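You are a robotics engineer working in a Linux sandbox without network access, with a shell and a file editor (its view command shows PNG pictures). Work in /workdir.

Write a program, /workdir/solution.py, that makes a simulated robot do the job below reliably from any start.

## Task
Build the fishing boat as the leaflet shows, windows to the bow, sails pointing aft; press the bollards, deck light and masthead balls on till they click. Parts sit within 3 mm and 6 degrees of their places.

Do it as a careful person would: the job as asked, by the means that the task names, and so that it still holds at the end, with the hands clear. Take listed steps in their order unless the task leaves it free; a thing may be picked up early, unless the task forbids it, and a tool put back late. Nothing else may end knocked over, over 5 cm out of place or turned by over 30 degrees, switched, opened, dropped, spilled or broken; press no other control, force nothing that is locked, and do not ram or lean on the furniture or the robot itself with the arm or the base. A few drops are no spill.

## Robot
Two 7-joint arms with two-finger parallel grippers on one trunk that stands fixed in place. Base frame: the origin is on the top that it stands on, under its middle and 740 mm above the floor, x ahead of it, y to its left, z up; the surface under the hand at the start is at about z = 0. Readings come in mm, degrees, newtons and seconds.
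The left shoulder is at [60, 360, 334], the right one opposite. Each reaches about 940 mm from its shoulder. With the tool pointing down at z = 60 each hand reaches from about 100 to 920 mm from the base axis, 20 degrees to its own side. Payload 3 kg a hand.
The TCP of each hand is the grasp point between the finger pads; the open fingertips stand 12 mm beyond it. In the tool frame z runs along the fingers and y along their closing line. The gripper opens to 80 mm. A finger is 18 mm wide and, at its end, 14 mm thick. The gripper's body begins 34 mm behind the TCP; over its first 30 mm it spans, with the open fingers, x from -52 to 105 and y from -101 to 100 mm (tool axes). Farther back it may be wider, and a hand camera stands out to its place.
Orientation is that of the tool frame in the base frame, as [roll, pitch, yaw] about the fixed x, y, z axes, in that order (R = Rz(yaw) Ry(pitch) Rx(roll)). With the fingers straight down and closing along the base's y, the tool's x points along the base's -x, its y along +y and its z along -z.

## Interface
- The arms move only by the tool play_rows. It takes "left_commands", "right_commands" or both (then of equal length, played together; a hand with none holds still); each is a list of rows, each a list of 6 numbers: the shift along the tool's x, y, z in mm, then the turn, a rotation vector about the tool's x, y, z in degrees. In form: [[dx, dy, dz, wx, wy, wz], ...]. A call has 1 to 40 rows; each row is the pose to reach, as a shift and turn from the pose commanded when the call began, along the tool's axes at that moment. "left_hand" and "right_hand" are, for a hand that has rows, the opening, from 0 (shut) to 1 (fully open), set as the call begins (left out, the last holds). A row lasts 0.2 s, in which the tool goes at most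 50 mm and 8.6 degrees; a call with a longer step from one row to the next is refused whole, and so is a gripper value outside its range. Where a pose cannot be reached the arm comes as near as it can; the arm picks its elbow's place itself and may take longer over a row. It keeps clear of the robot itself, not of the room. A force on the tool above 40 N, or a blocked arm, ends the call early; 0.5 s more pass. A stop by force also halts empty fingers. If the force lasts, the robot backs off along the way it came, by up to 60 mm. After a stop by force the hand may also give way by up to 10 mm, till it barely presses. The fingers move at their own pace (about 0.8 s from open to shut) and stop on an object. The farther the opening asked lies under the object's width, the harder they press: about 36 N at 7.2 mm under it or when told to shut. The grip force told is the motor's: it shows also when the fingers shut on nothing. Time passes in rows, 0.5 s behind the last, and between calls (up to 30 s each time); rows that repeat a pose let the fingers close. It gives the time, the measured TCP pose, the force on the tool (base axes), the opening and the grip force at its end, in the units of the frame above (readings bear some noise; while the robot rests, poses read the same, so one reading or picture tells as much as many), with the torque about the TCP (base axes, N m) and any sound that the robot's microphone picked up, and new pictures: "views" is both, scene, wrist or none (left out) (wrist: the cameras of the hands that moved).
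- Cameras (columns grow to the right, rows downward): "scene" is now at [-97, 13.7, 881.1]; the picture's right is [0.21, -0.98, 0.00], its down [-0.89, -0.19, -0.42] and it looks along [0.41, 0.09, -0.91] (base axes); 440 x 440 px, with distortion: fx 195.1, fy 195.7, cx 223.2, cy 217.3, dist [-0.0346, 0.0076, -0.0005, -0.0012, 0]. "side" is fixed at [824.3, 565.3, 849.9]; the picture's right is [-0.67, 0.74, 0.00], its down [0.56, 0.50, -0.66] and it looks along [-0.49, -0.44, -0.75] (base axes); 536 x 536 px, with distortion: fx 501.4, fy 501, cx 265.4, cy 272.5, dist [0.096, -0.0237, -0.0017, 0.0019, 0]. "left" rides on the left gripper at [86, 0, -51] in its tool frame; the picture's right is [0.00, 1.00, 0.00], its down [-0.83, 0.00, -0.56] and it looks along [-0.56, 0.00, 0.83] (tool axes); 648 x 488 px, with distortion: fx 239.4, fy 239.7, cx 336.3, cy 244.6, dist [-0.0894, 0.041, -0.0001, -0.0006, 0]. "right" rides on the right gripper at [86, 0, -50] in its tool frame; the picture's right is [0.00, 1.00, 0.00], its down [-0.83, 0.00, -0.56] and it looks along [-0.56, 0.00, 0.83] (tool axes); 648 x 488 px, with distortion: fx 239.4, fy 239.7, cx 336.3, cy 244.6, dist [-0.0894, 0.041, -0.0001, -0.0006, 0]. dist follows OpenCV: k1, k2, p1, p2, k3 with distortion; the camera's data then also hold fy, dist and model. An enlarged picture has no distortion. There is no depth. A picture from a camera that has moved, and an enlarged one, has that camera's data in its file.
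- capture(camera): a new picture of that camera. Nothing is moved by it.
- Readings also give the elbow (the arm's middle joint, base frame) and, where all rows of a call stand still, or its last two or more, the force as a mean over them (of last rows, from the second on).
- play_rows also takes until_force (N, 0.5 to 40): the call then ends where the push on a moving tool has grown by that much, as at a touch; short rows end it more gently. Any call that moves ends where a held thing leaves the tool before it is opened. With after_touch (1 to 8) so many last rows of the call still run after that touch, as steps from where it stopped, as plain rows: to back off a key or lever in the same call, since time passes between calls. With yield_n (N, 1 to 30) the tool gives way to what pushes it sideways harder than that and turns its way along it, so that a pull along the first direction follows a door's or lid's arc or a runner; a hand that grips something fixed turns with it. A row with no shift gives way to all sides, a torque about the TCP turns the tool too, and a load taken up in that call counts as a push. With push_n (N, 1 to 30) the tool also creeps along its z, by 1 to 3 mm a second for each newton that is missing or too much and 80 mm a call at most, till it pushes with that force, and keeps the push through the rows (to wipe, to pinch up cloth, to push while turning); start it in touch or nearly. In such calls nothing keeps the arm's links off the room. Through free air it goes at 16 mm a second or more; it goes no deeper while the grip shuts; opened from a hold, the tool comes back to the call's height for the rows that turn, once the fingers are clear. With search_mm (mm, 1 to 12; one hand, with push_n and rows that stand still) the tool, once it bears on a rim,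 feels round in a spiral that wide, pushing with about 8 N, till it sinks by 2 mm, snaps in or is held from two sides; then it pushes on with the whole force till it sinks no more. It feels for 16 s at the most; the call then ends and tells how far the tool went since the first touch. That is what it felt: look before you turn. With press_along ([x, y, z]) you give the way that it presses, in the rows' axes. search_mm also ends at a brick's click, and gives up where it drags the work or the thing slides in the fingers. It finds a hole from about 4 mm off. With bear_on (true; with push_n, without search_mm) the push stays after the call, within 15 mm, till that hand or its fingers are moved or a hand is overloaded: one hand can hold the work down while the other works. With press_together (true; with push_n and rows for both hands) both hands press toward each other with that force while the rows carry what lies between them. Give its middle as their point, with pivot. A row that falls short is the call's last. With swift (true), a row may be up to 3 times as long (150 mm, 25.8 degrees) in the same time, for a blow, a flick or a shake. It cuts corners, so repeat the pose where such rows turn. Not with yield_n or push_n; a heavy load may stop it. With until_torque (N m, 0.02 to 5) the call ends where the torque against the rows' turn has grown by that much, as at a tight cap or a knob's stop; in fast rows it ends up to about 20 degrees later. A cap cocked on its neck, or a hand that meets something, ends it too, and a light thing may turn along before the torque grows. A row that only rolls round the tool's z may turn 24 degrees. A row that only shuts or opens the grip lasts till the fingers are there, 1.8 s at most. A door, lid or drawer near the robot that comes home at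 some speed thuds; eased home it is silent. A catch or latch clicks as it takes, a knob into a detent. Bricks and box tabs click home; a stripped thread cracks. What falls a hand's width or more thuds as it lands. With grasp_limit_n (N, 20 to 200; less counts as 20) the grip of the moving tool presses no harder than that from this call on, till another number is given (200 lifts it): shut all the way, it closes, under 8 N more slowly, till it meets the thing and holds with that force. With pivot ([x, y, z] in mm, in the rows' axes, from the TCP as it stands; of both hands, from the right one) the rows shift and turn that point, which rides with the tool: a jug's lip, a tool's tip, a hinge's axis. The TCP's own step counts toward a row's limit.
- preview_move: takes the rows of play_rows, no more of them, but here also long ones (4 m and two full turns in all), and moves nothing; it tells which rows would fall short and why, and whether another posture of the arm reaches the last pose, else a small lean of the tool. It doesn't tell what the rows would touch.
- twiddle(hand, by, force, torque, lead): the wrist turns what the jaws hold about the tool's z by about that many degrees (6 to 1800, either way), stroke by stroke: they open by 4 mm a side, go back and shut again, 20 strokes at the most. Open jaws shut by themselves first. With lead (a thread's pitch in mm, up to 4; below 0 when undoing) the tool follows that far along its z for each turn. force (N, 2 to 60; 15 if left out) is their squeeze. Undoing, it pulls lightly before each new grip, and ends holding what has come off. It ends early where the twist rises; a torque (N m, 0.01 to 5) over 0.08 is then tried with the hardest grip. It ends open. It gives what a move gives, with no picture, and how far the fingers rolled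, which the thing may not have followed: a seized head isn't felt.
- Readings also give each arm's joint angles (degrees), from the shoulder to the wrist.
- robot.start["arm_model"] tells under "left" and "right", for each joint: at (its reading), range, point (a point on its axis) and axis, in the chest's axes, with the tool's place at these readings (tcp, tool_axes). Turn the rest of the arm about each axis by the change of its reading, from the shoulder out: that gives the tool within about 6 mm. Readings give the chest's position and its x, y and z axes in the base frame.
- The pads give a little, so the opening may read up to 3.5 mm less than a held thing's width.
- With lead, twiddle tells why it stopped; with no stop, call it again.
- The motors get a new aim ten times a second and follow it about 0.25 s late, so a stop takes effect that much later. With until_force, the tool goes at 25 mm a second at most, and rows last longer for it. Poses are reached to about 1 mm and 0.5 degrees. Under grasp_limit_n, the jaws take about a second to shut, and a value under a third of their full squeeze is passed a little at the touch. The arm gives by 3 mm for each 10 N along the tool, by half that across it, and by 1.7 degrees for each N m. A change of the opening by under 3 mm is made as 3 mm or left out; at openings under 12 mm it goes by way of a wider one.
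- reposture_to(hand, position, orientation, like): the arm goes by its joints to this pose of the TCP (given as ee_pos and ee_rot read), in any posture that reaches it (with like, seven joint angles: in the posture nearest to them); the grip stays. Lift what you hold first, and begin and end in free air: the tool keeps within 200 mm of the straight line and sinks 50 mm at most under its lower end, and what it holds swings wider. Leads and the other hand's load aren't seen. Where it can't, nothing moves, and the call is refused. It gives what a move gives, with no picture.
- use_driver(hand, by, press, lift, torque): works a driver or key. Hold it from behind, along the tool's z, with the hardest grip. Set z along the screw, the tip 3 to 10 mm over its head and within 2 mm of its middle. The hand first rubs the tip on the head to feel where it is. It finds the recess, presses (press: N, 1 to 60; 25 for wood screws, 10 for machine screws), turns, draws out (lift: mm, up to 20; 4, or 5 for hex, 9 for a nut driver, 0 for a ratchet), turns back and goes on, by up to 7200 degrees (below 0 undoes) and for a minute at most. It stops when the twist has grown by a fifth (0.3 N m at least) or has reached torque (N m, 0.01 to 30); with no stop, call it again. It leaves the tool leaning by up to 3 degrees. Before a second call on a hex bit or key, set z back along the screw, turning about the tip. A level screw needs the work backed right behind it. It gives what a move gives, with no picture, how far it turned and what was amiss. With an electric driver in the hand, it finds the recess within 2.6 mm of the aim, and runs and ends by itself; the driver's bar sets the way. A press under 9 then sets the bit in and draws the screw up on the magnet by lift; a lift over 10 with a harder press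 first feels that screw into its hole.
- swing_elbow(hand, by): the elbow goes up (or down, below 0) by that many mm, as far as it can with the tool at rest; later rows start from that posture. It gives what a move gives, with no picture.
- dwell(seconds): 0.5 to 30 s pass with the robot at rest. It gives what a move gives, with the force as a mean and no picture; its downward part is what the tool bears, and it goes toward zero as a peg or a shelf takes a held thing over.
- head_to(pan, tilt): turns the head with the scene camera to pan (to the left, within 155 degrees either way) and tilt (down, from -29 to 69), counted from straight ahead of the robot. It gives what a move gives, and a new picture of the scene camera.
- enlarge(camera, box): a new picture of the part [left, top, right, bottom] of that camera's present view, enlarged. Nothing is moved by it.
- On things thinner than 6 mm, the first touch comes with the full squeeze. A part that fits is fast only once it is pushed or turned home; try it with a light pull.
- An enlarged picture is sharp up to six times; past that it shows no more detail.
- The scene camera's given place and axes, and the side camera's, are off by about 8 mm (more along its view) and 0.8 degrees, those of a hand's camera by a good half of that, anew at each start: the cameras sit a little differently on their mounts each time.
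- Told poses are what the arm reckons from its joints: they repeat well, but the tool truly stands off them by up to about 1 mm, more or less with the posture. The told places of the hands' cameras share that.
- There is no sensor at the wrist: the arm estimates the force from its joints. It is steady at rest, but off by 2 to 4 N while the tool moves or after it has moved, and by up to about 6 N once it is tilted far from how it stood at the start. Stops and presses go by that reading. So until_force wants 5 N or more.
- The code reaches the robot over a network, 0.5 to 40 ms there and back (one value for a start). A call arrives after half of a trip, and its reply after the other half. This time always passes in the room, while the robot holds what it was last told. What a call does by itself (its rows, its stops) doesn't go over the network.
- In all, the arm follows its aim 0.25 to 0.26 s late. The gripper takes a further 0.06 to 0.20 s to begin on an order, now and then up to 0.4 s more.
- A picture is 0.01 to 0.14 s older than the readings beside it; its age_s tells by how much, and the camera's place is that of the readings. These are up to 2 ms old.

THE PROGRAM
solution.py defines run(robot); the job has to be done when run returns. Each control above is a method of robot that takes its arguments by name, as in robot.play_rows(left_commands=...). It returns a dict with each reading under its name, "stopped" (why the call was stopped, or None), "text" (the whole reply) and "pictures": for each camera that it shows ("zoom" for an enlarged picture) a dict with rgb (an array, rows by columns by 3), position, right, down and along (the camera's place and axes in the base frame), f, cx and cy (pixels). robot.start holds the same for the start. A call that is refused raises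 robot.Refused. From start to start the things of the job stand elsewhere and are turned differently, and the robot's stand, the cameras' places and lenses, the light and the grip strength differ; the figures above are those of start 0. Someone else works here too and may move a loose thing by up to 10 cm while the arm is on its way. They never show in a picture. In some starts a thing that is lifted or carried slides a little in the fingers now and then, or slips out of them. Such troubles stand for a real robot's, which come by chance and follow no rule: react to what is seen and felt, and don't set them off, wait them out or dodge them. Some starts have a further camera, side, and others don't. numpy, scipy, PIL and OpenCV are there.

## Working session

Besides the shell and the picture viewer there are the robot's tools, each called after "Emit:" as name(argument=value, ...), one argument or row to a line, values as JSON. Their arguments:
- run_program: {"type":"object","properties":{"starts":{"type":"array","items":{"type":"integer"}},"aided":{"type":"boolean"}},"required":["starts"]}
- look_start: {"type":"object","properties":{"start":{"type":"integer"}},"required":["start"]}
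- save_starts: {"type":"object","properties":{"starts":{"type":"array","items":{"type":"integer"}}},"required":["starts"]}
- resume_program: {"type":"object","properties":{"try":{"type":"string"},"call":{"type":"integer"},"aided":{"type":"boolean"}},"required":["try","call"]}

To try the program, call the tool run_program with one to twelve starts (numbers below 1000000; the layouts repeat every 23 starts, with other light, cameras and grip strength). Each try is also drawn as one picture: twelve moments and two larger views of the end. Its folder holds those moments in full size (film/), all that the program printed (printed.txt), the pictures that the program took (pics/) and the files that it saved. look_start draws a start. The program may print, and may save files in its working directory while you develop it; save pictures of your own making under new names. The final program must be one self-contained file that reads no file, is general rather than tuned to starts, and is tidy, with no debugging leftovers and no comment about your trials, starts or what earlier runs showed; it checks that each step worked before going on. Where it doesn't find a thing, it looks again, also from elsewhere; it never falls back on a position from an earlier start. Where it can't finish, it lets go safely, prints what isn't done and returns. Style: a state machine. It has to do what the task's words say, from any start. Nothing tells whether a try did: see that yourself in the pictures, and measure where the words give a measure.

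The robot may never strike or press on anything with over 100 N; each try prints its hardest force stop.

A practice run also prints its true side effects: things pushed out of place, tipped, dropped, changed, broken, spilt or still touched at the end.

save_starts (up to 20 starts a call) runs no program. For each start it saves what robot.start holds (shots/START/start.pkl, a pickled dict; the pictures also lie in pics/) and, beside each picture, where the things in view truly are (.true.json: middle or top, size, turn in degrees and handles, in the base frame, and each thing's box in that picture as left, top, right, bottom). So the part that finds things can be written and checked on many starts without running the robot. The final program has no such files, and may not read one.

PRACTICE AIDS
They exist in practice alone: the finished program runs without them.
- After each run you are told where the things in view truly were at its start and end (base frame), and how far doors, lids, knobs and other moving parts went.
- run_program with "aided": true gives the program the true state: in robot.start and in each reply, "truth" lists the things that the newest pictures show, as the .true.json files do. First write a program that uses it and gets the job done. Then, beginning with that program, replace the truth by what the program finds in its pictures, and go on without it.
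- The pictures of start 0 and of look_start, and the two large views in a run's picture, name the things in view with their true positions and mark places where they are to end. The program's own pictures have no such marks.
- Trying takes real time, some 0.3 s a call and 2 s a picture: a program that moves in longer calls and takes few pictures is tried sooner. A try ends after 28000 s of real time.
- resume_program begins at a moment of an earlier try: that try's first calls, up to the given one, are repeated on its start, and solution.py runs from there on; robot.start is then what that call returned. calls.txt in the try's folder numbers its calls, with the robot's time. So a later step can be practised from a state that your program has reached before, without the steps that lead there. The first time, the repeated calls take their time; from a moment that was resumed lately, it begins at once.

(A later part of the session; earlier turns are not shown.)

Emit:
run_program(
  starts=[310,311,312,313,314,315,316,317,318,319,320,321],
  aided=true,
)

```text
start 310: the program ran to its end; ended at 1049 s after 705 calls; force stops 0; side effects: none; picture: runs/052_start310/film.png
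truly, at the start (base frame, mm): boat hull middle [258.0, 48.0, 68.0], turned -89.0 degrees; deckhouse middle [443.0, -336.0, 13.0], turned -78.0 degrees; wheelhouse middle [249.0, -294.0, 16.0], turned -93.0 degrees; cabin roof middle [521.0, -177.0, 8.0], turned 100.0 degrees; red side lamp middle [390.0, 169.0, 9.0], turned -25.0 degrees; green side lamp middle [391.0, 92.0, 9.0], turned 151.0 degrees; smokestack middle [412.0, -151.0, 23.0], turned -150.0 degrees; teal fish load middle [390.0, -63.0, 12.0], turned 108.0 degrees; orange fish load middle [355.0, -172.0, 12.0], turned 10.0 degrees; winch drum middle [155.0, -72.0, 11.0], turned 137.0 degrees; mast middle [338.0, 399.0, 82.0], turned -87.0 degrees; orange sail middle [266.0, 431.0, 54.0], turned -87.0 degrees; mast middle [330.0, 549.0, 82.0], turned -87.0 degrees; white sail middle [260.0, 535.0, 48.0], turned -87.0 degrees; mast collar middle [498.0, 440.0, 8.0], turned 72.0 degrees; deck light middle [298.0, -392.0, 8.0], turned -27.0 degrees
truly, at the end (base frame, mm): boat hull middle [258.0, 48.0, 68.0], turned -89.0 degrees; deckhouse middle [257.0, 116.0, 75.0], turned -89.0 degrees; wheelhouse middle [258.0, 92.0, 104.0], turned -89.0 degrees; cabin roof middle [258.0, 92.0, 128.0], turned 91.0 degrees; red side lamp middle [279.0, 92.0, 137.0], turned -41.0 degrees; green side lamp middle [237.0, 91.0, 137.0], turned 151.0 degrees; smokestack middle [256.0, 139.0, 111.0], turned -119.0 degrees; teal fish load middle [258.0, 36.0, 74.0], turned 91.0 degrees; orange fish load middle [260.0, -3.0, 74.0], turned 91.0 degrees; winch drum middle [261.0, -92.0, 73.0], turned -148.0 degrees; mast middle [261.0, -52.0, 132.0], turned 39.0 degrees; orange sail middle [260.0, -16.0, 143.0], turned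 -89.0 degrees; mast middle [256.0, 185.0, 132.0], turned -167.0 degrees; white sail middle [255.0, 209.0, 134.0], turned -89.0 degrees; mast collar middle [260.0, -53.0, 94.0], turned 42.0 degrees; deck light middle [258.0, 92.0, 139.0], turned 16.0 degrees
left 0 real 2773 | 4 [224] take: the part is not where it was; [240] take: a part slipped in the right hand; [306] take: a part slipped in the left hand; [654] carry: a part slipped in the right hand

start 311: the program ran to its end; ended at 1063 s after 710 calls; force stops 0; side effects: none; picture: runs/052_start311/film.png
truly, at the start (base frame, mm): boat hull middle [295.0, 3.0, 68.0], turned -88.0 degrees; deckhouse middle [48.0, -111.0, 13.0], turned 36.0 degrees; wheelhouse middle [335.0, -375.0, 16.0], turned 155.0 degrees; cabin roof middle [175.0, -126.0, 8.0], turned 85.0 degrees; red side lamp middle [95.0, 75.0, 9.0], turned -39.0 degrees; green side lamp middle [167.0, 157.0, 9.0], turned -86.0 degrees; smokestack middle [463.0, -114.0, 23.0], turned -26.0 degrees; teal fish load middle [173.0, -277.0, 12.0], turned -47.0 degrees; orange fish load middle [361.0, -279.0, 12.0], turned -16.0 degrees; winch drum middle [412.0, -342.0, 11.0], turned 153.0 degrees; mast middle [461.0, 268.0, 82.0], turned -114.0 degrees; orange sail middle [411.0, 330.0, 54.0], turned -114.0 degrees; mast middle [522.0, 405.0, 82.0], turned -114.0 degrees; white sail middle [453.0, 425.0, 48.0], turned -114.0 degrees; mast collar middle [277.0, 297.0, 8.0], turned -173.0 degrees; deck light middle [216.0, -397.0, 8.0], turned -89.0 degrees
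truly, at the end (base frame, mm): boat hull middle [295.0, 3.0, 68.0], turned -88.0 degrees; deckhouse middle [293.0, 70.0, 75.0], turned 92.0 degrees; wheelhouse middle [294.0, 47.0, 104.0], turned -88.0 degrees; cabin roof middle [294.0, 47.0, 128.0], turned -88.0 degrees; red side lamp middle [314.0, 48.0, 137.0], turned -67.0 degrees; green side lamp middle [273.0, 46.0, 137.0], turned -114.0 degrees; smokestack middle [292.0, 94.0, 111.0], turned -10.0 degrees; teal fish load middle [296.0, -8.0, 74.0], turned 93.0 degrees; orange fish load middle [297.0, -47.0, 74.0], turned -88.0 degrees; winch drum middle [300.0, -137.0, 73.0], turned 155.0 degrees; mast middle [299.0, -96.0, 132.0], turned -105.0 degrees; orange sail middle [296.0, -61.0, 143.0], turned -86.0 degrees; mast middle [290.0, 141.0, 132.0], turned -167.0 degrees; white sail middle [289.0, 165.0, 134.0], turned -86.0 degrees; mast collar middle [299.0, -98.0, 94.0], turned -169.0 degrees; deck light middle [294.0, 47.0, 139.0], turned -11.0 degrees
left 0 real 2922 | 3 [151] take: a part slipped in the left hand; [442] take: a part slipped in the right hand; [513] take: a part slipped in the left hand

start 312: the program ran to its end; ended at 1558 s after 855 calls; force stops 0; side effects: none; picture: runs/052_start312/film.png
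truly, at the start (base frame, mm): boat hull middle [285.0, -11.0, 68.0], turned -90.0 degrees; deckhouse middle [273.0, -457.0, 13.0], turned -104.0 degrees; wheelhouse middle [388.0, -214.0, 16.0], turned -150.0 degrees; cabin roof middle [398.0, -114.0, 8.0], turned 87.0 degrees; red side lamp middle [114.0, -28.0, 9.0], turned 122.0 degrees; green side lamp middle [221.0, 343.0, 9.0], turned 119.0 degrees; smokestack middle [423.0, -290.0, 23.0], turned 166.0 degrees; teal fish load middle [235.0, -312.0, 12.0], turned -103.0 degrees; orange fish load middle [492.0, -184.0, 12.0], turned 180.0 degrees; winch drum middle [58.0, -113.0, 11.0], turned -57.0 degrees; mast middle [456.0, 275.0, 82.0], turned -101.0 degrees; orange sail middle [395.0, 323.0, 54.0], turned -101.0 degrees; mast middle [485.0, 422.0, 82.0], turned -101.0 degrees; white sail middle [415.0, 425.0, 48.0], turned -101.0 degrees; mast collar middle [166.0, 128.0, 8.0], turned -72.0 degrees; deck light middle [126.0, -98.0, 8.0], turned 5.0 degrees
truly, at the end (base frame, mm): boat hull middle [285.0, -11.0, 68.0], turned -90.0 degrees; deckhouse middle [285.0, 57.0, 75.0], turned 90.0 degrees; wheelhouse middle [285.0, 34.0, 104.0], turned -90.0 degrees; cabin roof middle [285.0, 33.0, 128.0], turned 91.0 degrees; red side lamp middle [305.0, 34.0, 137.0], turned -174.0 degrees; green side lamp middle [264.0, 33.0, 137.0], turned 149.0 degrees; smokestack middle [285.0, 81.0, 111.0], turned -113.0 degrees; teal fish load middle [285.0, -22.0, 74.0], turned 90.0 degrees; orange fish load middle [285.0, -60.0, 74.0], turned -90.0 degrees; winch drum middle [285.0, -150.0, 73.0], turned -103.0 degrees; mast middle [285.0, -110.0, 132.0], turned -74.0 degrees; orange sail middle [284.0, -74.0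, 143.0], turned -89.0 degrees; mast middle [285.0, 127.0, 132.0], turned -140.0 degrees; white sail middle [285.0, 152.0, 133.0], turned -91.0 degrees; mast collar middle [285.0, -112.0, 94.0], turned 138.0 degrees; deck light middle [285.0, 33.0, 139.0], turned -15.0 degrees
left 0 real 4461 | 7 [310] plan: no way to bring the teal fish load to its place; [323] carry: a part slipped in the left hand; [436] take: a part slipped in the right hand; [699] take: a part slipped in the right hand

start 313: the program ran to its end; ended at 1986 s after 1980 calls; force stops 0; side effects: none; picture: runs/052_start313/film.png
truly, at the start (base frame, mm): boat hull middle [278.0, 78.0, 68.0], turned 91.0 degrees; deckhouse middle [142.0, -100.0, 13.0], turned 151.0 degrees; wheelhouse middle [143.0, -235.0, 16.0], turned 135.0 degrees; cabin roof middle [108.0, 106.0, 8.0], turned 20.0 degrees; red side lamp middle [385.0, 103.0, 9.0], turned -5.0 degrees; green side lamp middle [472.0, 308.0, 9.0], turned -137.0 degrees; smokestack middle [385.0, -42.0, 23.0], turned 3.0 degrees; teal fish load middle [299.0, -388.0, 12.0], turned 144.0 degrees; orange fish load middle [354.0, -160.0, 12.0], turned -59.0 degrees; winch drum middle [470.0, -132.0, 11.0], turned -129.0 degrees; mast middle [363.0, 346.0, 82.0], turned -68.0 degrees; orange sail middle [285.0, 353.0, 54.0], turned -68.0 degrees; mast middle [307.0, 485.0, 82.0], turned -68.0 degrees; white sail middle [246.0, 449.0, 48.0], turned -68.0 degrees; mast collar middle [117.0, 225.0, 8.0], turned -17.0 degrees; deck light middle [401.0, 28.0, 8.0], turned 89.0 degrees
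truly, at the end (base frame, mm): boat hull middle [278.0, 78.0, 68.0], turned 91.0 degrees; deckhouse middle [279.0, 10.0, 75.0], turned -88.0 degrees; wheelhouse middle [279.0, 34.0, 104.0], turned 92.0 degrees; cabin roof middle [279.0, 34.0, 128.0], turned -85.0 degrees; red side lamp middle [259.0, 32.0, 137.0], turned -15.0 degrees; green side lamp middle [331.0, 14.0, 69.0], turned -102.0 degrees; smokestack middle [279.0, -13.0, 111.0], turned 4.0 degrees; teal fish load middle [279.0, 89.0, 74.0], turned -88.0 degrees; orange fish load middle [278.0, 127.0, 74.0], turned 91.0 degrees; winch drum middle [276.0, 217.0, 73.0], turned -53.0 degrees; mast middle [363.0, 346.0, 82.0], turned -68.0 degrees; orange sail middle [285.0, 353.0, 54.0], turned -68.0 degrees; mast middle [307.0, 485.0, 82.0], turned -68.0 degrees; white sail middle [246.0, 449.0, 48.0], turned -68.0 degrees; mast collar middle [117.0, 225.0, 8.0], turned -17.0 degrees; deck light middle [279.0, 34.0, 139.0], turned -103.0 degrees
left 8 real 6322 | 23 [1974] carry: no way to put the part down; [1974] carry: no way to put the part down; [1974] carry: no way to put the part down; [1974] carry: no way to put the part down

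start 314: the simulator could not run this start; take another

start 315: the program ran to its end; ended at 1923 s after 1200 calls; force stops 0; side effects: none; picture: runs/052_start315/film.png
truly, at the start (base frame, mm): boat hull middle [285.0, -10.0, 68.0], turned -90.0 degrees; deckhouse middle [162.0, -125.0, 13.0], turned 55.0 degrees; wheelhouse middle [251.0, -278.0, 16.0], turned 153.0 degrees; cabin roof middle [417.0, -86.0, 8.0], turned 146.0 degrees; red side lamp middle [428.0, 150.0, 9.0], turned -115.0 degrees; green side lamp middle [577.0, 330.0, 9.0], turned 85.0 degrees; smokestack middle [296.0, -417.0, 23.0], turned -30.0 degrees; teal fish load middle [426.0, 46.0, 12.0], turned 162.0 degrees; orange fish load middle [393.0, -356.0, 12.0], turned -139.0 degrees; winch drum middle [507.0, -44.0, 11.0], turned -124.0 degrees; mast middle [348.0, 286.0, 82.0], turned -113.0 degrees; orange sail middle [298.0, 346.0, 54.0], turned -113.0 degrees; mast middle [407.0, 424.0, 82.0], turned -113.0 degrees; white sail middle [338.0, 442.0, 48.0], turned -113.0 degrees; mast collar middle [145.0, 10.0, 8.0], turned -126.0 degrees; deck light middle [185.0, -471.0, 8.0], turned 38.0 degrees
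truly, at the end (base frame, mm): boat hull middle [285.0, -10.0, 68.0], turned -90.0 degrees; deckhouse middle [284.0, 58.0, 75.0], turned -90.0 degrees; wheelhouse middle [285.0, 34.0, 104.0], turned -90.0 degrees; cabin roof middle [285.0, 34.0, 128.0], turned 87.0 degrees; red side lamp middle [305.0, 33.0, 137.0], turned -88.0 degrees; green side lamp middle [265.0, 35.0, 137.0], turned 29.0 degrees; smokestack middle [285.0, 81.0, 111.0], turned -104.0 degrees; teal fish load middle [284.0, -22.0, 74.0], turned 90.0 degrees; orange fish load middle [285.0, -60.0, 74.0], turned -90.0 degrees; winch drum middle [284.0, -150.0, 73.0], turned -163.0 degrees; mast middle [285.0, -112.0, 132.0], turned -78.0 degrees; orange sail middle [347.0, 63.0, 42.0], turned 4.0 degrees; mast middle [285.0, 127.0, 132.0], turned -164.0 degrees; white sail middle [285.0, 152.0, 133.0], turned -90.0 degrees; mast collar middle [285.0, -112.0, 94.0], turned -37.0 degrees; deck light middle [285.0, 34.0, 140.0], turned 42.0 degrees
left 2 real 3885 | 14 [1192] plan: no way to bring the orange sail to its place; [1194] plan: no way to bring the orange sail to its place; [1196] plan: no way to bring the orange sail to its place; [1197] plan: no way to bring the orange sail to its place

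start 316: the program ran to its end; ended at 1410 s after 841 calls; force stops 0; side effects: none; picture: runs/052_start316/film.png
truly, at the start (base frame, mm): boat hull middle [234.0, 77.0, 68.0], turned -87.0 degrees; deckhouse middle [256.0, -187.0, 13.0], turned 27.0 degrees; wheelhouse middle [355.0, -150.0, 16.0], turned 59.0 degrees; cabin roof middle [268.0, -446.0, 8.0], turned -150.0 degrees; red side lamp middle [348.0, 67.0, 9.0], turned -176.0 degrees; green side lamp middle [139.0, -4.0, 9.0], turned -133.0 degrees; smokestack middle [437.0, -340.0, 23.0], turned 142.0 degrees; teal fish load middle [73.0, -149.0, 12.0], turned -7.0 degrees; orange fish load middle [277.0, -345.0, 12.0], turned 110.0 degrees; winch drum middle [110.0, -92.0, 11.0], turned 39.0 degrees; mast middle [273.0, 314.0, 82.0], turned -105.0 degrees; orange sail middle [214.0, 366.0, 54.0], turned -105.0 degrees; mast middle [311.0, 459.0, 82.0], turned -105.0 degrees; white sail middle [240.0, 467.0, 48.0], turned -105.0 degrees; mast collar middle [400.0, 447.0, 8.0], turned -39.0 degrees; deck light middle [432.0, -218.0, 8.0], turned 39.0 degrees
truly, at the end (base frame, mm): boat hull middle [237.0, 70.0, 68.0], turned -86.0 degrees; deckhouse middle [233.0, 138.0, 75.0], turned -86.0 degrees; wheelhouse middle [234.0, 114.0, 104.0], turned -86.0 degrees; cabin roof middle [234.0, 114.0, 128.0], turned -86.0 degrees; red side lamp middle [254.0, 116.0, 137.0], turned 121.0 degrees; green side lamp middle [28.0, 137.0, 7.0], turned -59.0 degrees; smokestack middle [231.0, 161.0, 111.0], turned 159.0 degrees; teal fish load middle [238.0, 59.0, 74.0], turned -86.0 degrees; orange fish load middle [241.0, 22.0, 74.0], turned 94.0 degrees; winch drum middle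 [246.0, -69.0, 73.0], turned 68.0 degrees; mast middle [244.0, -29.0, 132.0], turned -61.0 degrees; orange sail middle [254.0, 5.0, 143.0], turned -105.0 degrees; mast middle [228.0, 207.0, 132.0], turned -20.0 degrees; white sail middle [192.0, 307.0, 14.0], turned -108.0 degrees; mast collar middle [244.0, -30.0, 94.0], turned -123.0 degrees; deck light middle [234.0, 114.0, 139.0], turned 4.0 degrees
left 2 real 3410 | 13 [830] plan: no way to bring the white sail to its place; [835] plan: no way to bring the white sail to its place; [837] plan: no way to bring the white sail to its place; [838] plan: no way to bring the white sail to its place

start 317: the program ran to its end; ended at 1211 s after 793 calls; force stops 0; side effects: none; picture: runs/052_start317/film.png
truly, at the start (base frame, mm): boat hull middle [195.0, 75.0, 68.0], turned 62.0 degrees; deckhouse middle [479.0, -138.0, 13.0], turned 93.0 degrees; wheelhouse middle [439.0, -321.0, 16.0], turned 87.0 degrees; cabin roof middle [444.0, -417.0, 8.0], turned 73.0 degrees; red side lamp middle [366.0, 126.0, 9.0], turned 80.0 degrees; green side lamp middle [391.0, 237.0, 9.0], turned -151.0 degrees; smokestack middle [151.0, -152.0, 23.0], turned -17.0 degrees; teal fish load middle [97.0, -201.0, 12.0], turned -13.0 degrees; orange fish load middle [229.0, -230.0, 12.0], turned 102.0 degrees; winch drum middle [632.0, -158.0, 11.0], turned 164.0 degrees; mast middle [339.0, 328.0, 82.0], turned -80.0 degrees; orange sail middle [264.0, 351.0, 54.0], turned -80.0 degrees; mast middle [314.0, 476.0, 82.0], turned -80.0 degrees; white sail middle [247.0, 454.0, 48.0], turned -80.0 degrees; mast collar middle [528.0, 348.0, 8.0], turned -134.0 degrees; deck light middle [303.0, -499.0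, 8.0], turned -166.0 degrees
truly, at the end (base frame, mm): boat hull middle [195.0, 73.0, 68.0], turned 62.0 degrees; deckhouse middle [163.0, 13.0, 75.0], turned 62.0 degrees; wheelhouse middle [174.0, 34.0, 104.0], turned 62.0 degrees; cabin roof middle [175.0, 34.0, 128.0], turned -118.0 degrees; red side lamp middle [157.0, 44.0, 137.0], turned 53.0 degrees; green side lamp middle [193.0, 24.0, 137.0], turned -178.0 degrees; smokestack middle [153.0, -7.0, 111.0], turned -29.0 degrees; teal fish load middle [200.0, 83.0, 74.0], turned 63.0 degrees; orange fish load middle [218.0, 116.0, 74.0], turned -118.0 degrees; winch drum middle [259.0, 197.0, 73.0], turned -105.0 degrees; mast middle [240.0, 161.0, 132.0], turned -135.0 degrees; orange sail middle [224.0, 130.0, 143.0], turned 63.0 degrees; mast middle [131.0, -48.0, 132.0], turned -104.0 degrees; white sail middle [119.0, -70.0, 134.0], turned 62.0 degrees; mast collar middle [241.0, 163.0, 94.0], turned -149.0 degrees; deck light middle [174.0, 34.0, 140.0], turned -27.0 degrees
left 0 real 3623 | 3 [246] carry: a part slipped in the right hand; [319] carry: a part slipped in the left hand; [566] carry: a part slipped in the left hand

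start 318: the program ran to its end; ended at 970 s after 678 calls; force stops 0; side effects: none; picture: runs/052_start318/film.png
truly, at the start (base frame, mm): boat hull middle [285.0, -10.0, 68.0], turned -90.0 degrees; deckhouse middle [143.0, 10.0, 13.0], turned 59.0 degrees; wheelhouse middle [218.0, -324.0, 16.0], turned -24.0 degrees; cabin roof middle [341.0, -454.0, 8.0], turned -81.0 degrees; red side lamp middle [305.0, 451.0, 9.0], turned 92.0 degrees; green side lamp middle [571.0, 376.0, 9.0], turned 127.0 degrees; smokestack middle [460.0, -133.0, 23.0], turned -24.0 degrees; teal fish load middle [524.0, -416.0, 12.0], turned 36.0 degrees; orange fish load middle [379.0, -271.0, 12.0], turned -17.0 degrees; winch drum middle [389.0, -338.0, 11.0], turned 111.0 degrees; mast middle [485.0, 270.0, 82.0], turned -81.0 degrees; orange sail middle [410.0, 295.0, 54.0], turned -81.0 degrees; mast middle [462.0, 419.0, 82.0], turned -81.0 degrees; white sail middle [394.0, 398.0, 48.0], turned -81.0 degrees; mast collar middle [294.0, 212.0, 8.0], turned 176.0 degrees; deck light middle [278.0, -235.0, 8.0], turned 64.0 degrees
truly, at the end (base frame, mm): boat hull middle [285.0, -10.0, 68.0], turned -90.0 degrees; deckhouse middle [285.0, 57.0, 75.0], turned 90.0 degrees; wheelhouse middle [285.0, 34.0, 104.0], turned -90.0 degrees; cabin roof middle [285.0, 34.0, 128.0], turned 90.0 degrees; red side lamp middle [305.0, 33.0, 137.0], turned 77.0 degrees; green side lamp middle [265.0, 34.0, 137.0], turned 66.0 degrees; smokestack middle [285.0, 80.0, 111.0], turned 20.0 degrees; teal fish load middle [286.0, -23.0, 74.0], turned -90.0 degrees; orange fish load middle [285.0, -60.0, 74.0], turned -92.0 degrees; winch drum middle [285.0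, -150.0, 73.0], turned 110.0 degrees; mast middle [285.0, -110.0, 132.0], turned -151.0 degrees; orange sail middle [285.0, -74.0, 143.0], turned -90.0 degrees; mast middle [285.0, 127.0, 132.0], turned -118.0 degrees; white sail middle [285.0, 152.0, 133.0], turned -91.0 degrees; mast collar middle [285.0, -111.0, 94.0], turned 146.0 degrees; deck light middle [285.0, 34.0, 139.0], turned -44.0 degrees
left 0 real 2573 | 3 [191] carry: a part slipped in the right hand; [368] carry: a part slipped in the left hand; [636] take: a part slipped in the right hand

start 319: the program ran to its end; ended at 1056 s after 711 calls; force stops 0; side effects: none; picture: runs/052_start319/film.png
truly, at the start (base frame, mm): boat hull middle [256.0, -40.0, 68.0], turned -95.0 degrees; deckhouse middle [136.0, -500.0, 13.0], turned -59.0 degrees; wheelhouse middle [244.0, -491.0, 16.0], turned 20.0 degrees; cabin roof middle [513.0, -248.0, 8.0], turned -16.0 degrees; red side lamp middle [375.0, 143.0, 9.0], turned 167.0 degrees; green side lamp middle [584.0, 345.0, 9.0], turned -1.0 degrees; smokestack middle [239.0, -286.0, 23.0], turned -13.0 degrees; teal fish load middle [407.0, 33.0, 12.0], turned -107.0 degrees; orange fish load middle [417.0, -123.0, 12.0], turned -85.0 degrees; winch drum middle [578.0, -301.0, 11.0], turned 3.0 degrees; mast middle [368.0, 242.0, 82.0], turned -102.0 degrees; orange sail middle [307.0, 291.0, 54.0], turned -102.0 degrees; mast middle [398.0, 389.0, 82.0], turned -102.0 degrees; white sail middle [328.0, 393.0, 48.0], turned -102.0 degrees; mast collar middle [454.0, 196.0, 8.0], turned 92.0 degrees; deck light middle [535.0, -361.0, 8.0], turned -172.0 degrees
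truly, at the end (base frame, mm): boat hull middle [256.0, -40.0, 68.0], turned -95.0 degrees; deckhouse middle [262.0, 27.0, 75.0], turned 85.0 degrees; wheelhouse middle [260.0, 4.0, 104.0], turned -96.0 degrees; cabin roof middle [260.0, 4.0, 128.0], turned 85.0 degrees; red side lamp middle [281.0, 2.0, 137.0], turned 147.0 degrees; green side lamp middle [240.0, 5.0, 137.0], turned 24.0 degrees; smokestack middle [264.0, 50.0, 111.0], turned -3.0 degrees; teal fish load middle [254.0, -51.0, 74.0], turned -96.0 degrees; orange fish load middle [252.0, -89.0, 74.0], turned -96.0 degrees; winch drum middle [243.0, -179.0, 73.0], turned -18.0 degrees; mast middle [247.0, -139.0, 132.0], turned -158.0 degrees; orange sail middle [250.0, -104.0, 143.0], turned -94.0 degrees; mast middle [268.0, 97.0, 132.0], turned -170.0 degrees; white sail middle [270.0, 121.0, 134.0], turned -94.0 degrees; mast collar middle [247.0, -141.0, 94.0], turned 42.0 degrees; deck light middle [260.0, 4.0, 140.0], turned -151.0 degrees
left 0 real 2873 | 4 [132] take: a part slipped in the left hand; [353] take: the part is not where it was; [393] take: a part slipped in the right hand; [575] take: a part slipped in the right hand

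start 320: the program ran to its end; ended at 992 s after 676 calls; force stops 0; side effects: none; picture: runs/052_start320/film.png
truly, at the start (base frame, mm): boat hull middle [285.0, -10.0, 68.0], turned -90.0 degrees; deckhouse middle [324.0, -380.0, 13.0], turned 140.0 degrees; wheelhouse middle [155.0, -133.0, 16.0], turned -6.0 degrees; cabin roof middle [188.0, -298.0, 8.0], turned -132.0 degrees; red side lamp middle [182.0, 188.0, 9.0], turned 84.0 degrees; green side lamp middle [254.0, 422.0, 9.0], turned 134.0 degrees; smokestack middle [377.0, -106.0, 23.0], turned -129.0 degrees; teal fish load middle [459.0, 52.0, 12.0], turned -166.0 degrees; orange fish load middle [605.0, -228.0, 12.0], turned -40.0 degrees; winch drum middle [310.0, -244.0, 11.0], turned -105.0 degrees; mast middle [390.0, 233.0, 82.0], turned -117.0 degrees; orange sail middle [345.0, 298.0, 54.0], turned -117.0 degrees; mast middle [460.0, 366.0, 82.0], turned -117.0 degrees; white sail middle [393.0, 390.0, 48.0], turned -117.0 degrees; mast collar middle [206.0, 262.0, 8.0], turned 87.0 degrees; deck light middle [195.0, -186.0, 8.0], turned 57.0 degrees
truly, at the end (base frame, mm): boat hull middle [285.0, -10.0, 68.0], turned -90.0 degrees; deckhouse middle [285.0, 57.0, 75.0], turned -90.0 degrees; wheelhouse middle [285.0, 34.0, 104.0], turned -90.0 degrees; cabin roof middle [285.0, 34.0, 128.0], turned 90.0 degrees; red side lamp middle [305.0, 34.0, 137.0], turned 98.0 degrees; green side lamp middle [264.0, 34.0, 137.0], turned -166.0 degrees; smokestack middle [285.0, 80.0, 111.0], turned -130.0 degrees; teal fish load middle [284.0, -22.0, 74.0], turned -90.0 degrees; orange fish load middle [285.0, -60.0, 74.0], turned -90.0 degrees; winch drum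 middle [285.0, -150.0, 73.0], turned -120.0 degrees; mast middle [285.0, -110.0, 132.0], turned -139.0 degrees; orange sail middle [285.0, -74.0, 143.0], turned -90.0 degrees; mast middle [285.0, 127.0, 132.0], turned -90.0 degrees; white sail middle [286.0, 152.0, 133.0], turned -91.0 degrees; mast collar middle [285.0, -111.0, 94.0], turned 72.0 degrees; deck light middle [285.0, 34.0, 139.0], turned 13.0 degrees
left 0 real 2466 | 4 [208] take: a part slipped in the right hand; [292] take: the part is not where it was; [309] take: a part slipped in the left hand; [509] take: a part slipped in the right hand

start 321: the program ran to its end; ended at 1216 s after 765 calls; force stops 0; side effects: none; picture: runs/052_start321/film.png
truly, at the start (base frame, mm): boat hull middle [170.0, -77.0, 68.0], turned -74.0 degrees; deckhouse middle [252.0, -377.0, 13.0], turned 10.0 degrees; wheelhouse middle [102.0, -562.0, 16.0], turned -66.0 degrees; cabin roof middle [422.0, -417.0, 8.0], turned -26.0 degrees; red side lamp middle [307.0, -107.0, 9.0], turned 53.0 degrees; green side lamp middle [379.0, 32.0, 9.0], turned 27.0 degrees; smokestack middle [314.0, -500.0, 23.0], turned -139.0 degrees; teal fish load middle [461.0, -294.0, 12.0], turned -94.0 degrees; orange fish load middle [531.0, -365.0, 12.0], turned 147.0 degrees; winch drum middle [367.0, -12.0, 11.0], turned 152.0 degrees; mast middle [456.0, 174.0, 82.0], turned -94.0 degrees; orange sail middle [389.0, 214.0, 54.0], turned -94.0 degrees; mast middle [466.0, 323.0, 82.0], turned -94.0 degrees; white sail middle [396.0, 318.0, 48.0], turned -94.0 degrees; mast collar middle [131.0, 208.0, 8.0], turned 38.0 degrees; deck light middle [235.0, -533.0, 8.0], turned 133.0 degrees
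truly, at the end (base frame, mm): boat hull middle [149.0, -46.0, 68.0], turned -94.0 degrees; deckhouse middle [153.0, 22.0, 75.0], turned 86.0 degrees; wheelhouse middle [152.0, -1.0, 104.0], turned -95.0 degrees; cabin roof middle [152.0, -2.0, 128.0], turned 85.0 degrees; red side lamp middle [172.0, -3.0, 137.0], turned 108.0 degrees; green side lamp middle [131.0, 0.0, 137.0], turned 144.0 degrees; smokestack middle [155.0, 45.0, 111.0], turned -64.0 degrees; teal fish load middle [148.0, -57.0, 74.0], turned -94.0 degrees; orange fish load middle [146.0, -94.0, 74.0], turned -94.0 degrees; winch drum middle [139.0, -185.0, 73.0], turned -61.0 degrees; mast middle [143.0, -145.0, 132.0], turned 162.0 degrees; orange sail middle [145.0, -109.0, 143.0], turned -93.0 degrees; mast middle [158.0, 92.0, 132.0], turned -123.0 degrees; white sail middle [160.0, 116.0, 133.0], turned -94.0 degrees; mast collar middle [143.0, -146.0, 94.0], turned 41.0 degrees; deck light middle [152.0, -2.0, 140.0], turned -3.0 degrees
left 0 real 3920 | 3 [98] take: a part slipped in the right hand; [204] take: a part slipped in the right hand; [529] take: a part slipped in the left hand
```

```bash
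cd /workdir; ls runs/052_start314 2>/dev/null; for s in 313 315 316; do echo "--- $s"; grep "DROPS\|FORCED\|BLOCKED\|EXC\|Not done\|END" runs/052_start$s/log.txt | cut -c1-170 | uniq | head -24; done; grep -n "== " runs/052_start313/log.txt | sed -n '/green side lamp/,$p' | awk '{print $3}' | uniq -c | awk '{printf "%s ", $2}' | cut -c1-1500
```

```text
calls.pkl
events.pkl
log.txt
pics
printed.txt
solution.py
--- 313
[0] DROPS {'starboard bollard': ['carry', 2], 'green side lamp': ['lift', 71.02774857571904], 'aft masthead ball': ['lift', 69.93560375583938]}
[116] BLOCKED a part slipped in the left hand
[132] FORCED DROP starboard bollard (308.41 -86.15 111.26 | yaw 166.2 lean 0.1)
[134] BLOCKED a part slipped in the left hand
[177] BLOCKED a part slipped in the right hand
[193] BLOCKED a part slipped in the right hand
[491] FORCED DROP green side lamp (471.38 307.30 71.03 | yaw 14.8 lean 0.3)
[493] BLOCKED a part slipped in the left hand
[654] BLOCKED the green side lamp doesn't go on
[759] BLOCKED the green side lamp doesn't go on
[865] BLOCKED the green side lamp doesn't go on
[973] BLOCKED the green side lamp doesn't go on
[1082] BLOCKED the green side lamp doesn't go on
[1190] BLOCKED the green side lamp doesn't go on
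[1302] BLOCKED the green side lamp doesn't go on
[1409] BLOCKED the green side lamp doesn't go on
[1516] BLOCKED the green side lamp doesn't go on
[1627] BLOCKED the green side lamp doesn't go on
[1744] BLOCKED the green side lamp doesn't go on
[1858] BLOCKED the green side lamp doesn't go on
[1974] BLOCKED the green side lamp doesn't go on
[1974] BLOCKED no way to put the part down
Not done: green side lamp, fore mast, aft mast, mast collar, orange sail, white sail, fore masthead ball, aft masthead ball (no way to put the part down).
[1980] END sim 1986 real 6322 cpu 912
--- 315
[0] DROPS {'teal fish load': ['lift', 48.73464042736432], 'deck light': ['lift', 44.822895911728935], 'orange sail': ['carry', 1]}
[64] BLOCKED the part is not where it was
[221] FORCED DROP teal fish load (425.40 44.79 48.73 | yaw 162.4 lean 0.3)
[223] BLOCKED a part slipped in the right hand
[352] BLOCKED a part slipped in the right hand
[368] FORCED DROP deck light (201.97 -465.66 53.36 | yaw 138.4 lean 90.1)
[370] BLOCKED a part slipped in the right hand
[566] FORCED DROP orange sail (366.05 106.72 291.91 | yaw -100.9 lean 22.4)
[568] BLOCKED a part slipped in the right hand
[710] BLOCKED a part is nowhere to be seen
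[881] BLOCKED a part is nowhere to be seen
[1078] BLOCKED a part is nowhere to be seen
[1120] BLOCKED no way to bring the orange sail to its place
[1156] BLOCKED no way to bring the orange sail to its place
[1192] BLOCKED no way to bring the orange sail to its place
[1194] BLOCKED no way to bring the orange sail to its place
[1196] BLOCKED no way to bring the orange sail to its place
[1197] BLOCKED no way to bring the orange sail to its place
Not done: orange sail, fore masthead ball (no way to bring the orange sail to its place).
[1200] END sim 1923 real 3885 cpu 753
--- 316
[0] DROPS {'winch drum': ['lift', 45.56853213931184], 'red side lamp': ['lift', 68.87479836042681], 'mast collar': ['carry', 2]}
[74] FORCED DROP winch drum (109.56 -92.20 44.45 | yaw 74.8 lean 0.2)
[76] BLOCKED a part slipped in the left hand
[403] FORCED DROP red side lamp (348.81 66.36 69.10 | yaw 15.1 lean 0.6)
[405] BLOCKED a part slipped in the right hand
[583] FORCED DROP mast collar (240.05 -22.43 226.42 | yaw -41.3 lean 0.4)
[585] BLOCKED a part slipped in the left hand
[638] BLOCKED a part slipped in the left hand
[718] BLOCKED the fingers didn't get round the part
[739] BLOCKED the fingers didn't get round the part
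[762] BLOCKED a part slipped in the right hand
[785] BLOCKED no way to bring the white sail to its place
[794] BLOCKED no way to bring the white sail to its place
[830] BLOCKED no way to bring the white sail to its place
[835] BLOCKED no way to bring the white sail to its place
[837] BLOCKED no way to bring the white sail to its place
[838] BLOCKED no way to bring the white sail to its place
Not done: white sail, aft masthead ball (no way to bring the white sail to its place).
[841] END sim 1410 real 3410 cpu 591
plan approach take recover search survey plan approach search plan approach search plan approach take carry set_aside plan approach take carry sight aim set_on lift_off sight aim set_on lift_off sight aim set_on lift_off sight aim set_on lift_off sight aim set_on lift_off sight aim set_on lift_off sight aim set_on lift_off sight aim set_on lift_off recover search plan carry sight aim set_on lift_off sight aim set_on lift_off sight aim set_on lift_off sight aim set_on lift_off sight aim set_on lift_off sight aim set_on lift_off sight aim set_on lift_off sight aim set_on lift_off recover search plan carry sight aim set_on lift_off sight aim set_on lift_off sight aim set_on lift_off sight aim set_on lift_off sight aim set_on lift_off sight aim set_on lift_off sight aim set_on lift_off sight aim set_on lift_off recover search plan carry sight aim set_on lift_off sight aim set_on lift_off sight aim set_on lift_off sight aim set_on lift_off sight aim set_on lift_off sight aim set_on lift_off sight aim set_on lift_off sight aim set_on lift_off recover search plan carry sight aim set_on lift_off sight aim set_on lift_off sight aim set_on lift_off sight aim set_on lift_off sight aim set_on lift_off sight aim set_on lift_off sight aim set_on lift_off sight aim set_on lift_off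 recover search plan carry sight aim set_on lift_off sight aim set_on lift_off sight aim set_on lift_off sight aim set_on lift_off sight aim set_on lift_off sight aim set_on lift_off sight aim set_on lift_off sight
```

```bash
cd /workdir && tail -5 runs/052_start314/log.txt | cut -c1-200; cat runs/052_start314/printed.txt | head -5; grep -o "m[0-9]*$" runs/052_start314/log.txt | tail -1; free -m | head -2; echo; bash dev/seg.sh 52_313 493 575 "==|examine: green|transfer: [Alr]|find_again|measure_grip|triang" | cut -c1-190 | head -50; bash dev/seg.sh 52_313 654 657 "==|find|transfer" | cut -c1-150; O=a python3 dev/g1.py 52_313 470 305 8 30 520 590 12 zoom; O=b python3 dev/g1.py 52_313 300 34 142 24 590 640 6 zoom; python3 -c "
import cv2,numpy as np;cv2.imwrite('v/a.png',np.vstack([cv2.imread('v/a.png'),cv2.imread('v/b.png')]))"
```

```text
[58]   transfer: ASIDE fore masthead ball right cost 18.4 (pick 14.9 place 3.5) w15/31 grip [-3.6 -0.  16.7][0, -2, 0, 0, 0, -2] tilt 52 slant 52/52 q [66. 44. -1. 94. 58. 69. 42.] -> [ 42.  38.   1. 
[58]   transfer: right cost 2.2 (pick 1.1 place 1.1) w15/27 grip [ 0.  0. 14.] tilt 0 slant 0/0 q [ 36.  14.   1. 144.  -1.  22.  83.] -> [ 64. -27.  -1. 158.  -0.  49.  75.] z 206 idle 0 0.2s
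[58]   transfer: left cost 6.4 (pick 5.0 place 0.9) w15/27 grip [ 1.   0.  15.2] tilt 15 slant 15/15 q [-30.  -2.  -1. 163.  -1.  33.  -1.] -> [ 35. -24.   0. 153.  -2.  66.  -5.] z 207 idle 0 0.5s
[58] == make_room winch drum t=80 m328
[58]   find: right 1 legs p1.0 to [ 67.   4.  -3. 145.   0.  31. -20.] tcp [264.  54. 151.] 0.0s
m328
               total        used        free      shared  buff/cache   available
Mem:            3984         397        3499          13         356        3587

[493] == recover green side lamp t=814 m353
[495] == search green side lamp t=816 m353
[500] == search green side lamp t=819 m353
[500] == survey green side lamp t=819 m353
[500] transfer: ASIDE green side lamp left cost 16.4 (pick 4.6 place 11.8) w13/32 grip [-9.7 0 9.4][0, 3, 0, 5, 0, 2] tilt 90 slant 5/0 q [ 10. 7. 2. 157. 0 11. 86.] -> [55. 4
[500] transfer: ASIDE green side lamp left cost 16.4 (pick 4.6 place 11.8) w13/32 grip [-9.7 0 9.4][0, 3, 0, 5, 0, 2] tilt 90 slant 5/0 q [ 10. 7. 2. 157. 0 11. 86.] -> [55. 4
[500] transfer: right cost 3.0 (pick 1.9 place 0.5) w10/22 grip [ 0 0 116.] tilt 0 slant 0/0 q [65. 49. 3. 63. -2. 68. 15.] -> [ 68. 13. 0 118. 0 49. 67.] z 178 idle 0
[500] transfer: left cost 6.3 (pick 5.5 place 0.8) w10/22 grip [ 1. 0 115.9] tilt 15 slant 15/15 q [-27. -28. -1. 166. 2. 58. 8.] -> [ 57. 3. 5. 128. 1. 65. 3.] z 178 idle 0
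[500] transfer: left cost 17.5 (pick 12.4 place 5.1) w19/31 grip [-3.1 0 15.4] tilt 50 slant 50/50 q [ 70. 1. 8. 167. -11. 62. -3.] -> [ 39. -5. -3. 140. 5. 95. 5.] z 131 idle
[500] transfer: right cost 8.2 (pick 4.8 place 2.7) w16/28 grip [ 0 0 86.] tilt 0 slant 0/0 q [ 34. 54. 52. 81. -44. 66. 2.] -> [ 68. 7. 0 113. 0 60. -181.] z 187 idle 0
[500] transfer: right cost 14.5 (pick 11.3 place 2.5) w16/28 grip [ 2.8 1.1 74.6] tilt 50 slant 50/50 q [66. 53. 5. 72. 59. 49. 75.] -> [ 83. -5. -11. 132. -32. 94. -32.] z 17
[500] transfer: right cost 2.0 (pick 1.2 place 0.2) w15/27 grip [ 0 0. 14.] tilt 0 slant 0/0 q [ 47. 26. -2. 122. 2. 31. -1.] -> [ 68. 10. 0 117. 0 53. 7.] z 206 idle 0
[500] transfer: left cost 13.4 (pick 12.1 place 1.2) w15/27 grip [-1. 0 15.2] tilt 15 slant 15/15 q [ -2. 8. -42. 164. 125. -11. -50.] -> [ 54. 1. 7. 126. 1. 68. -177.] z 208 
[500] == plan green side lamp t=819 m353
[500] transfer: ASIDE green side lamp left cost 16.4 (pick 4.6 place 11.8) w13/32 grip [-9.7 0 9.4][0, 3, 0, 5, 0, 2] tilt 90 slant 5/0 q [ 10. 7. 2. 157. 0 11. 86.] -> [55. 4
[500] transfer: left cost 2.3 (pick 1.0 place 1.3) w13/25 grip [-7.6 0 10.5] tilt 90 slant 0/90 q [ 55. 41. -1. 96. 1. 43. -97.] -> [ 44. 45. -1. 93. 19. 131. 12.] z 139 idle 
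[500] == approach green side lamp t=819 m353
[505] find_again: (459.71 264.63 1.72 | yaw -23.1 lean 22.5)
[505] == search green side lamp t=857 m353
[505] == plan green side lamp t=857 m353
[505] transfer: right cost 11.9 (pick 9.0 place 1.6) w13/25 grip [-4. -0.5 15.4] tilt 50 slant 28/50 q [ 49. 45. 9. 100. 0 8. -12.] -> [ 52. 24. -3. 109. 22. 94. -155.] z 144 
[505] == approach green side lamp t=857 m353
[514] find_again: (463.23 274.77 6.45 | yaw 77.5 lean 90)
[514] == search green side lamp t=876 m353
[514] == plan green side lamp t=876 m353
[514] transfer: ASIDE green side lamp right cost 15.6 (pick 3.7 place 11.9) w13/27 grip [-9.8 0 11.1][0, 1, 0, 5, 0, 4] tilt 89 slant 5/1 q [63. 51. -6. 79. 0 49. -9.] -> [ 25
[514] transfer: right cost 2.1 (pick 0.4 place 1.7) w13/25 grip [-7.5 0 10.5] tilt 90 slant 0/90 q [ 23. 10. 0 150. 0 20. 23.] -> [ 45. 54. 3. 76. 24. 137. 21.] z 139 idle 0
[514] == approach green side lamp t=876 m353
[518] find_again: (462.06 275.27 6.45 | yaw 147.3 lean 90)
[518] == take green side lamp t=892 m353
[520] triangulate: 2 (462.16 275.45 6.61 | yaw -64.0 lean 90) [-10.9, 4.18, 45.22]
[522] triangulate: 3 (462.24 275.28 6.44 | yaw 38.4 lean 90) [-10.34, 0.4, 10.32]
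[524] == carry green side lamp t=903 m353
[528] measure_grip: [0, -0.1, 0, 0, 0, 0] share 0.67 0.69 part (467.40 -190.36 81.03 | yaw 138.5 lean 89.8)
[528] == set_aside green side lamp t=909 m353
[532] == plan green side lamp t=918 m353
[532] transfer: right cost 1.8 (pick 0.1 place 1.7) w13/25 grip [-7.5 0 10.5] tilt 90 slant 0/90 q [ 23. 10. 0 150. 0 20. 23.] -> [ 45. 54. 3. 76. 24. 137. 21.] z 139 idle 0
[532] == approach green side lamp t=918 m353
[536] find_again: (468.64 -189.26 6.45 | yaw -165.3 lean 90)
[536] == take green side lamp t=919 m353
[538] triangulate: 2 (468.68 -189.44 6.46 | yaw 103.8 lean 90) [-11.08, 0.07, 42.13]
[540] triangulate: 3 (468.65 -189.76 6.54 | yaw 17.5 lean 90) [-9.21, -0.8, 7.97]
[542] == carry green side lamp t=934 m353
[547] measure_grip: [0, -0.1, 0.5, 0, 0, 0] share 0.59 0.78 part (300.75 34.44 180.51 | yaw -149.1 lean 0.4)
[547] == sight green side lamp t=941 m353
[549] == aim green side lamp t=941 m353
[551] measure_grip: [0, 0, 0, 0, 0, 0] share 0.57 0.45 part (299.77 34.22 138.77 | yaw -149.1 lean 0.2)
[551] == set_on green side lamp t=944 m353
[559] measure_grip: [0, 0.1, 0.1, 0, 0, 0] share 0.50 0.54 part (299.11 34.75 138.77 | yaw -149.1 lean 0.3)
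[559] == lift_off green side lamp t=949 m353
[654] == recover green side lamp t=1019 m353
[654] == search green side lamp t=1019 m353
[654] == plan green side lamp t=1019 m353
[654] == carry green side lamp t=1019 m353
[656] == sight green side lamp t=1020 m353
8
12
```

View /workdir/v/a.png

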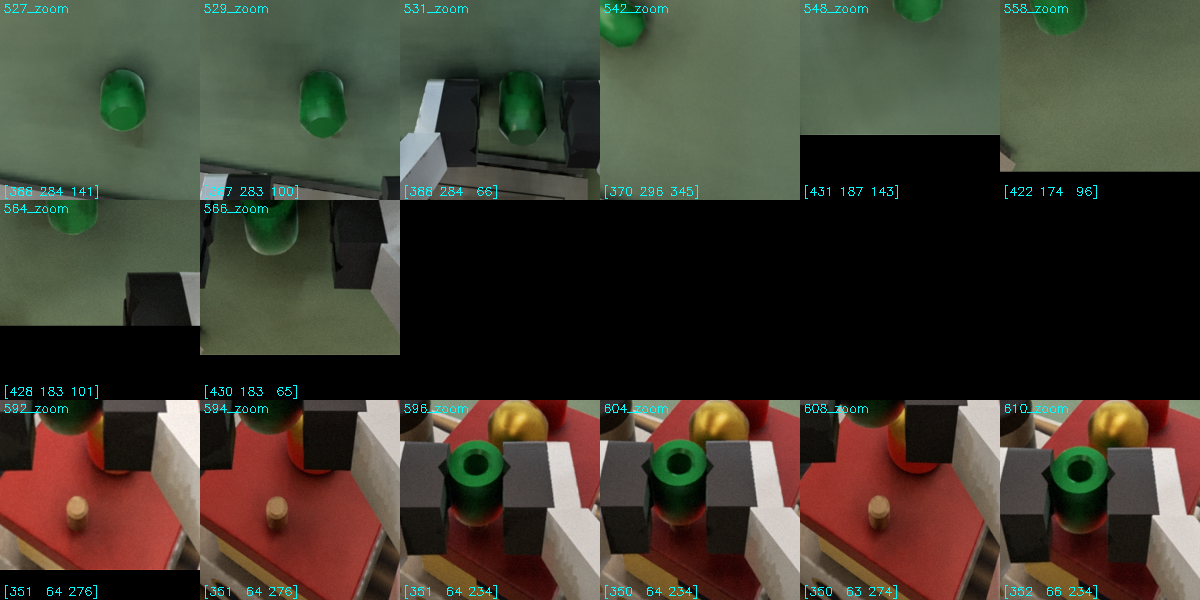

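```bash
cd /workdir && O=a python3 dev/g1.py 52_313 462 275 7 22 540 570 6 zoom; O=b python3 dev/g1.py 52_313 468 -189 7 24 570 592 6 zoom; python3 -c "
import cv2,numpy as np;cv2.imwrite('v/a.png',np.vstack([cv2.imread('v/a.png'),cv2.imread('v/b.png')]))"; bash dev/seg.sh 52_316 583 790 "==|FORCED|BLOCKED|find_again|measure_fitted" | grep -v "== search\|== recover\|== sight\|== aim" | cut -c1-130 | head -90
```

```text
6
4
[583] FORCED DROP mast collar (240.05 -22.43 226.42 | yaw -41.3 lean 0.4)
[585] BLOCKED a part slipped in the left hand
[589] measure_fitted: 1 cover 0.57 share 0.67 off [-0.69, -2.11, 0.13] [0, 0, 0]
[589] == survey mast collar t=844 m306
[589] == plan mast collar t=844 m306
[589] == check mast collar t=844 m306
[590] measure_fitted: 1 cover 0.57 share 0.64 off [-0.63, -1.96, -0.03] [1.0, 0, 0]
[590] == plan orange sail t=844 m306
[590] == approach orange sail t=844 m306
[599] find_again: (206.61 334.32 12.00 | yaw -104.4 lean 0.5)
[599] == take orange sail t=887 m306
[605] == carry orange sail t=898 m306
[614] == set_on orange sail t=911 m306
[616] == let_go orange sail t=923 m306
[618] == check orange sail t=927 m306
[625] measure_fitted: 2 cover 0.94 share 0.67 off [-0.15, 1.18, 0.19] [-1.0, -0.8, -0.3]
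[625] == plan white sail t=936 m306
[625] == approach white sail t=936 m306
[631] find_again: (235.55 445.14 12.00 | yaw -104.9 lean 0.6)
[631] == take white sail t=956 m306
[637] == carry white sail t=966 m306
[638] BLOCKED a part slipped in the left hand
[642] measure_fitted: 1 cover 0.33 share 0.49 off [0.53, 1.51, 8.94] [-3.0, -2.7, -35.9]
[643] measure_fitted: 1 cover 0.04 share 0.25 off [97.91, -33.96, -85.02] [2.1, -2.3, 1.4]
[646] == survey white sail t=970 m306
[646] == plan white sail t=970 m306
[646] == approach white sail t=970 m306
[650] find_again: (243.58 438.98 19.17 | yaw -87.3 lean 68.2)
[650] == take white sail t=992 m306
[656] == carry white sail t=1002 m306
[666] == set_on white sail t=1015 m306
[685] == let_go white sail t=1040 m306
[687] == check white sail t=1044 m306
[695] measure_fitted: 2 cover 0.39 share 0.23 off [0.05, -0.02, 0.01] [0.1, 0, -0.2]
[700] measure_fitted: 1 cover 0.01 share 0.15 off [95.95, -36.42, -84.99] [-0.4, -1.4, -35.1]
[701] == survey white sail t=1064 m306
[701] == plan white sail t=1064 m306
[701] == approach white sail t=1064 m306
[710] find_again: (120.71 256.84 5.12 | yaw -111.5 lean 88.0)
[710] == plan white sail t=1104 m306
[710] == approach white sail t=1104 m306
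[715] find_again: (120.33 256.81 5.04 | yaw -111.6 lean 87.9)
[715] == take white sail t=1121 m306
[718] BLOCKED the fingers didn't get round the part
[719] == plan white sail t=1129 m306
[719] == approach white sail t=1129 m306
[732] find_again: (119.55 254.78 7.97 | yaw -112.6 lean 90)
[732] == plan white sail t=1169 m306
[732] == approach white sail t=1169 m306
[736] find_again: (118.97 254.89 7.97 | yaw -112.7 lean 90)
[736] == take white sail t=1185 m306
[739] BLOCKED the fingers didn't get round the part
[740] == plan white sail t=1191 m306
[740] == approach white sail t=1191 m306
[755] find_again: (119.74 256.70 7.97 | yaw -111.9 lean 90)
[755] == take white sail t=1232 m306
[762] BLOCKED a part slipped in the right hand
[774] measure_fitted: 1 cover 0.00 share 0.17 off [95.28, -37.66, -84.97] [3.7, -2.7, 143.2]
[776] == survey white sail t=1268 m306
[776] == plan white sail t=1268 m306
[776] == approach white sail t=1268 m306
[785] find_again: (151.34 295.58 7.24 | yaw -105.7 lean 83.9)
[785] == plan white sail t=1310 m345
[785] BLOCKED no way to bring the white sail to its place
```

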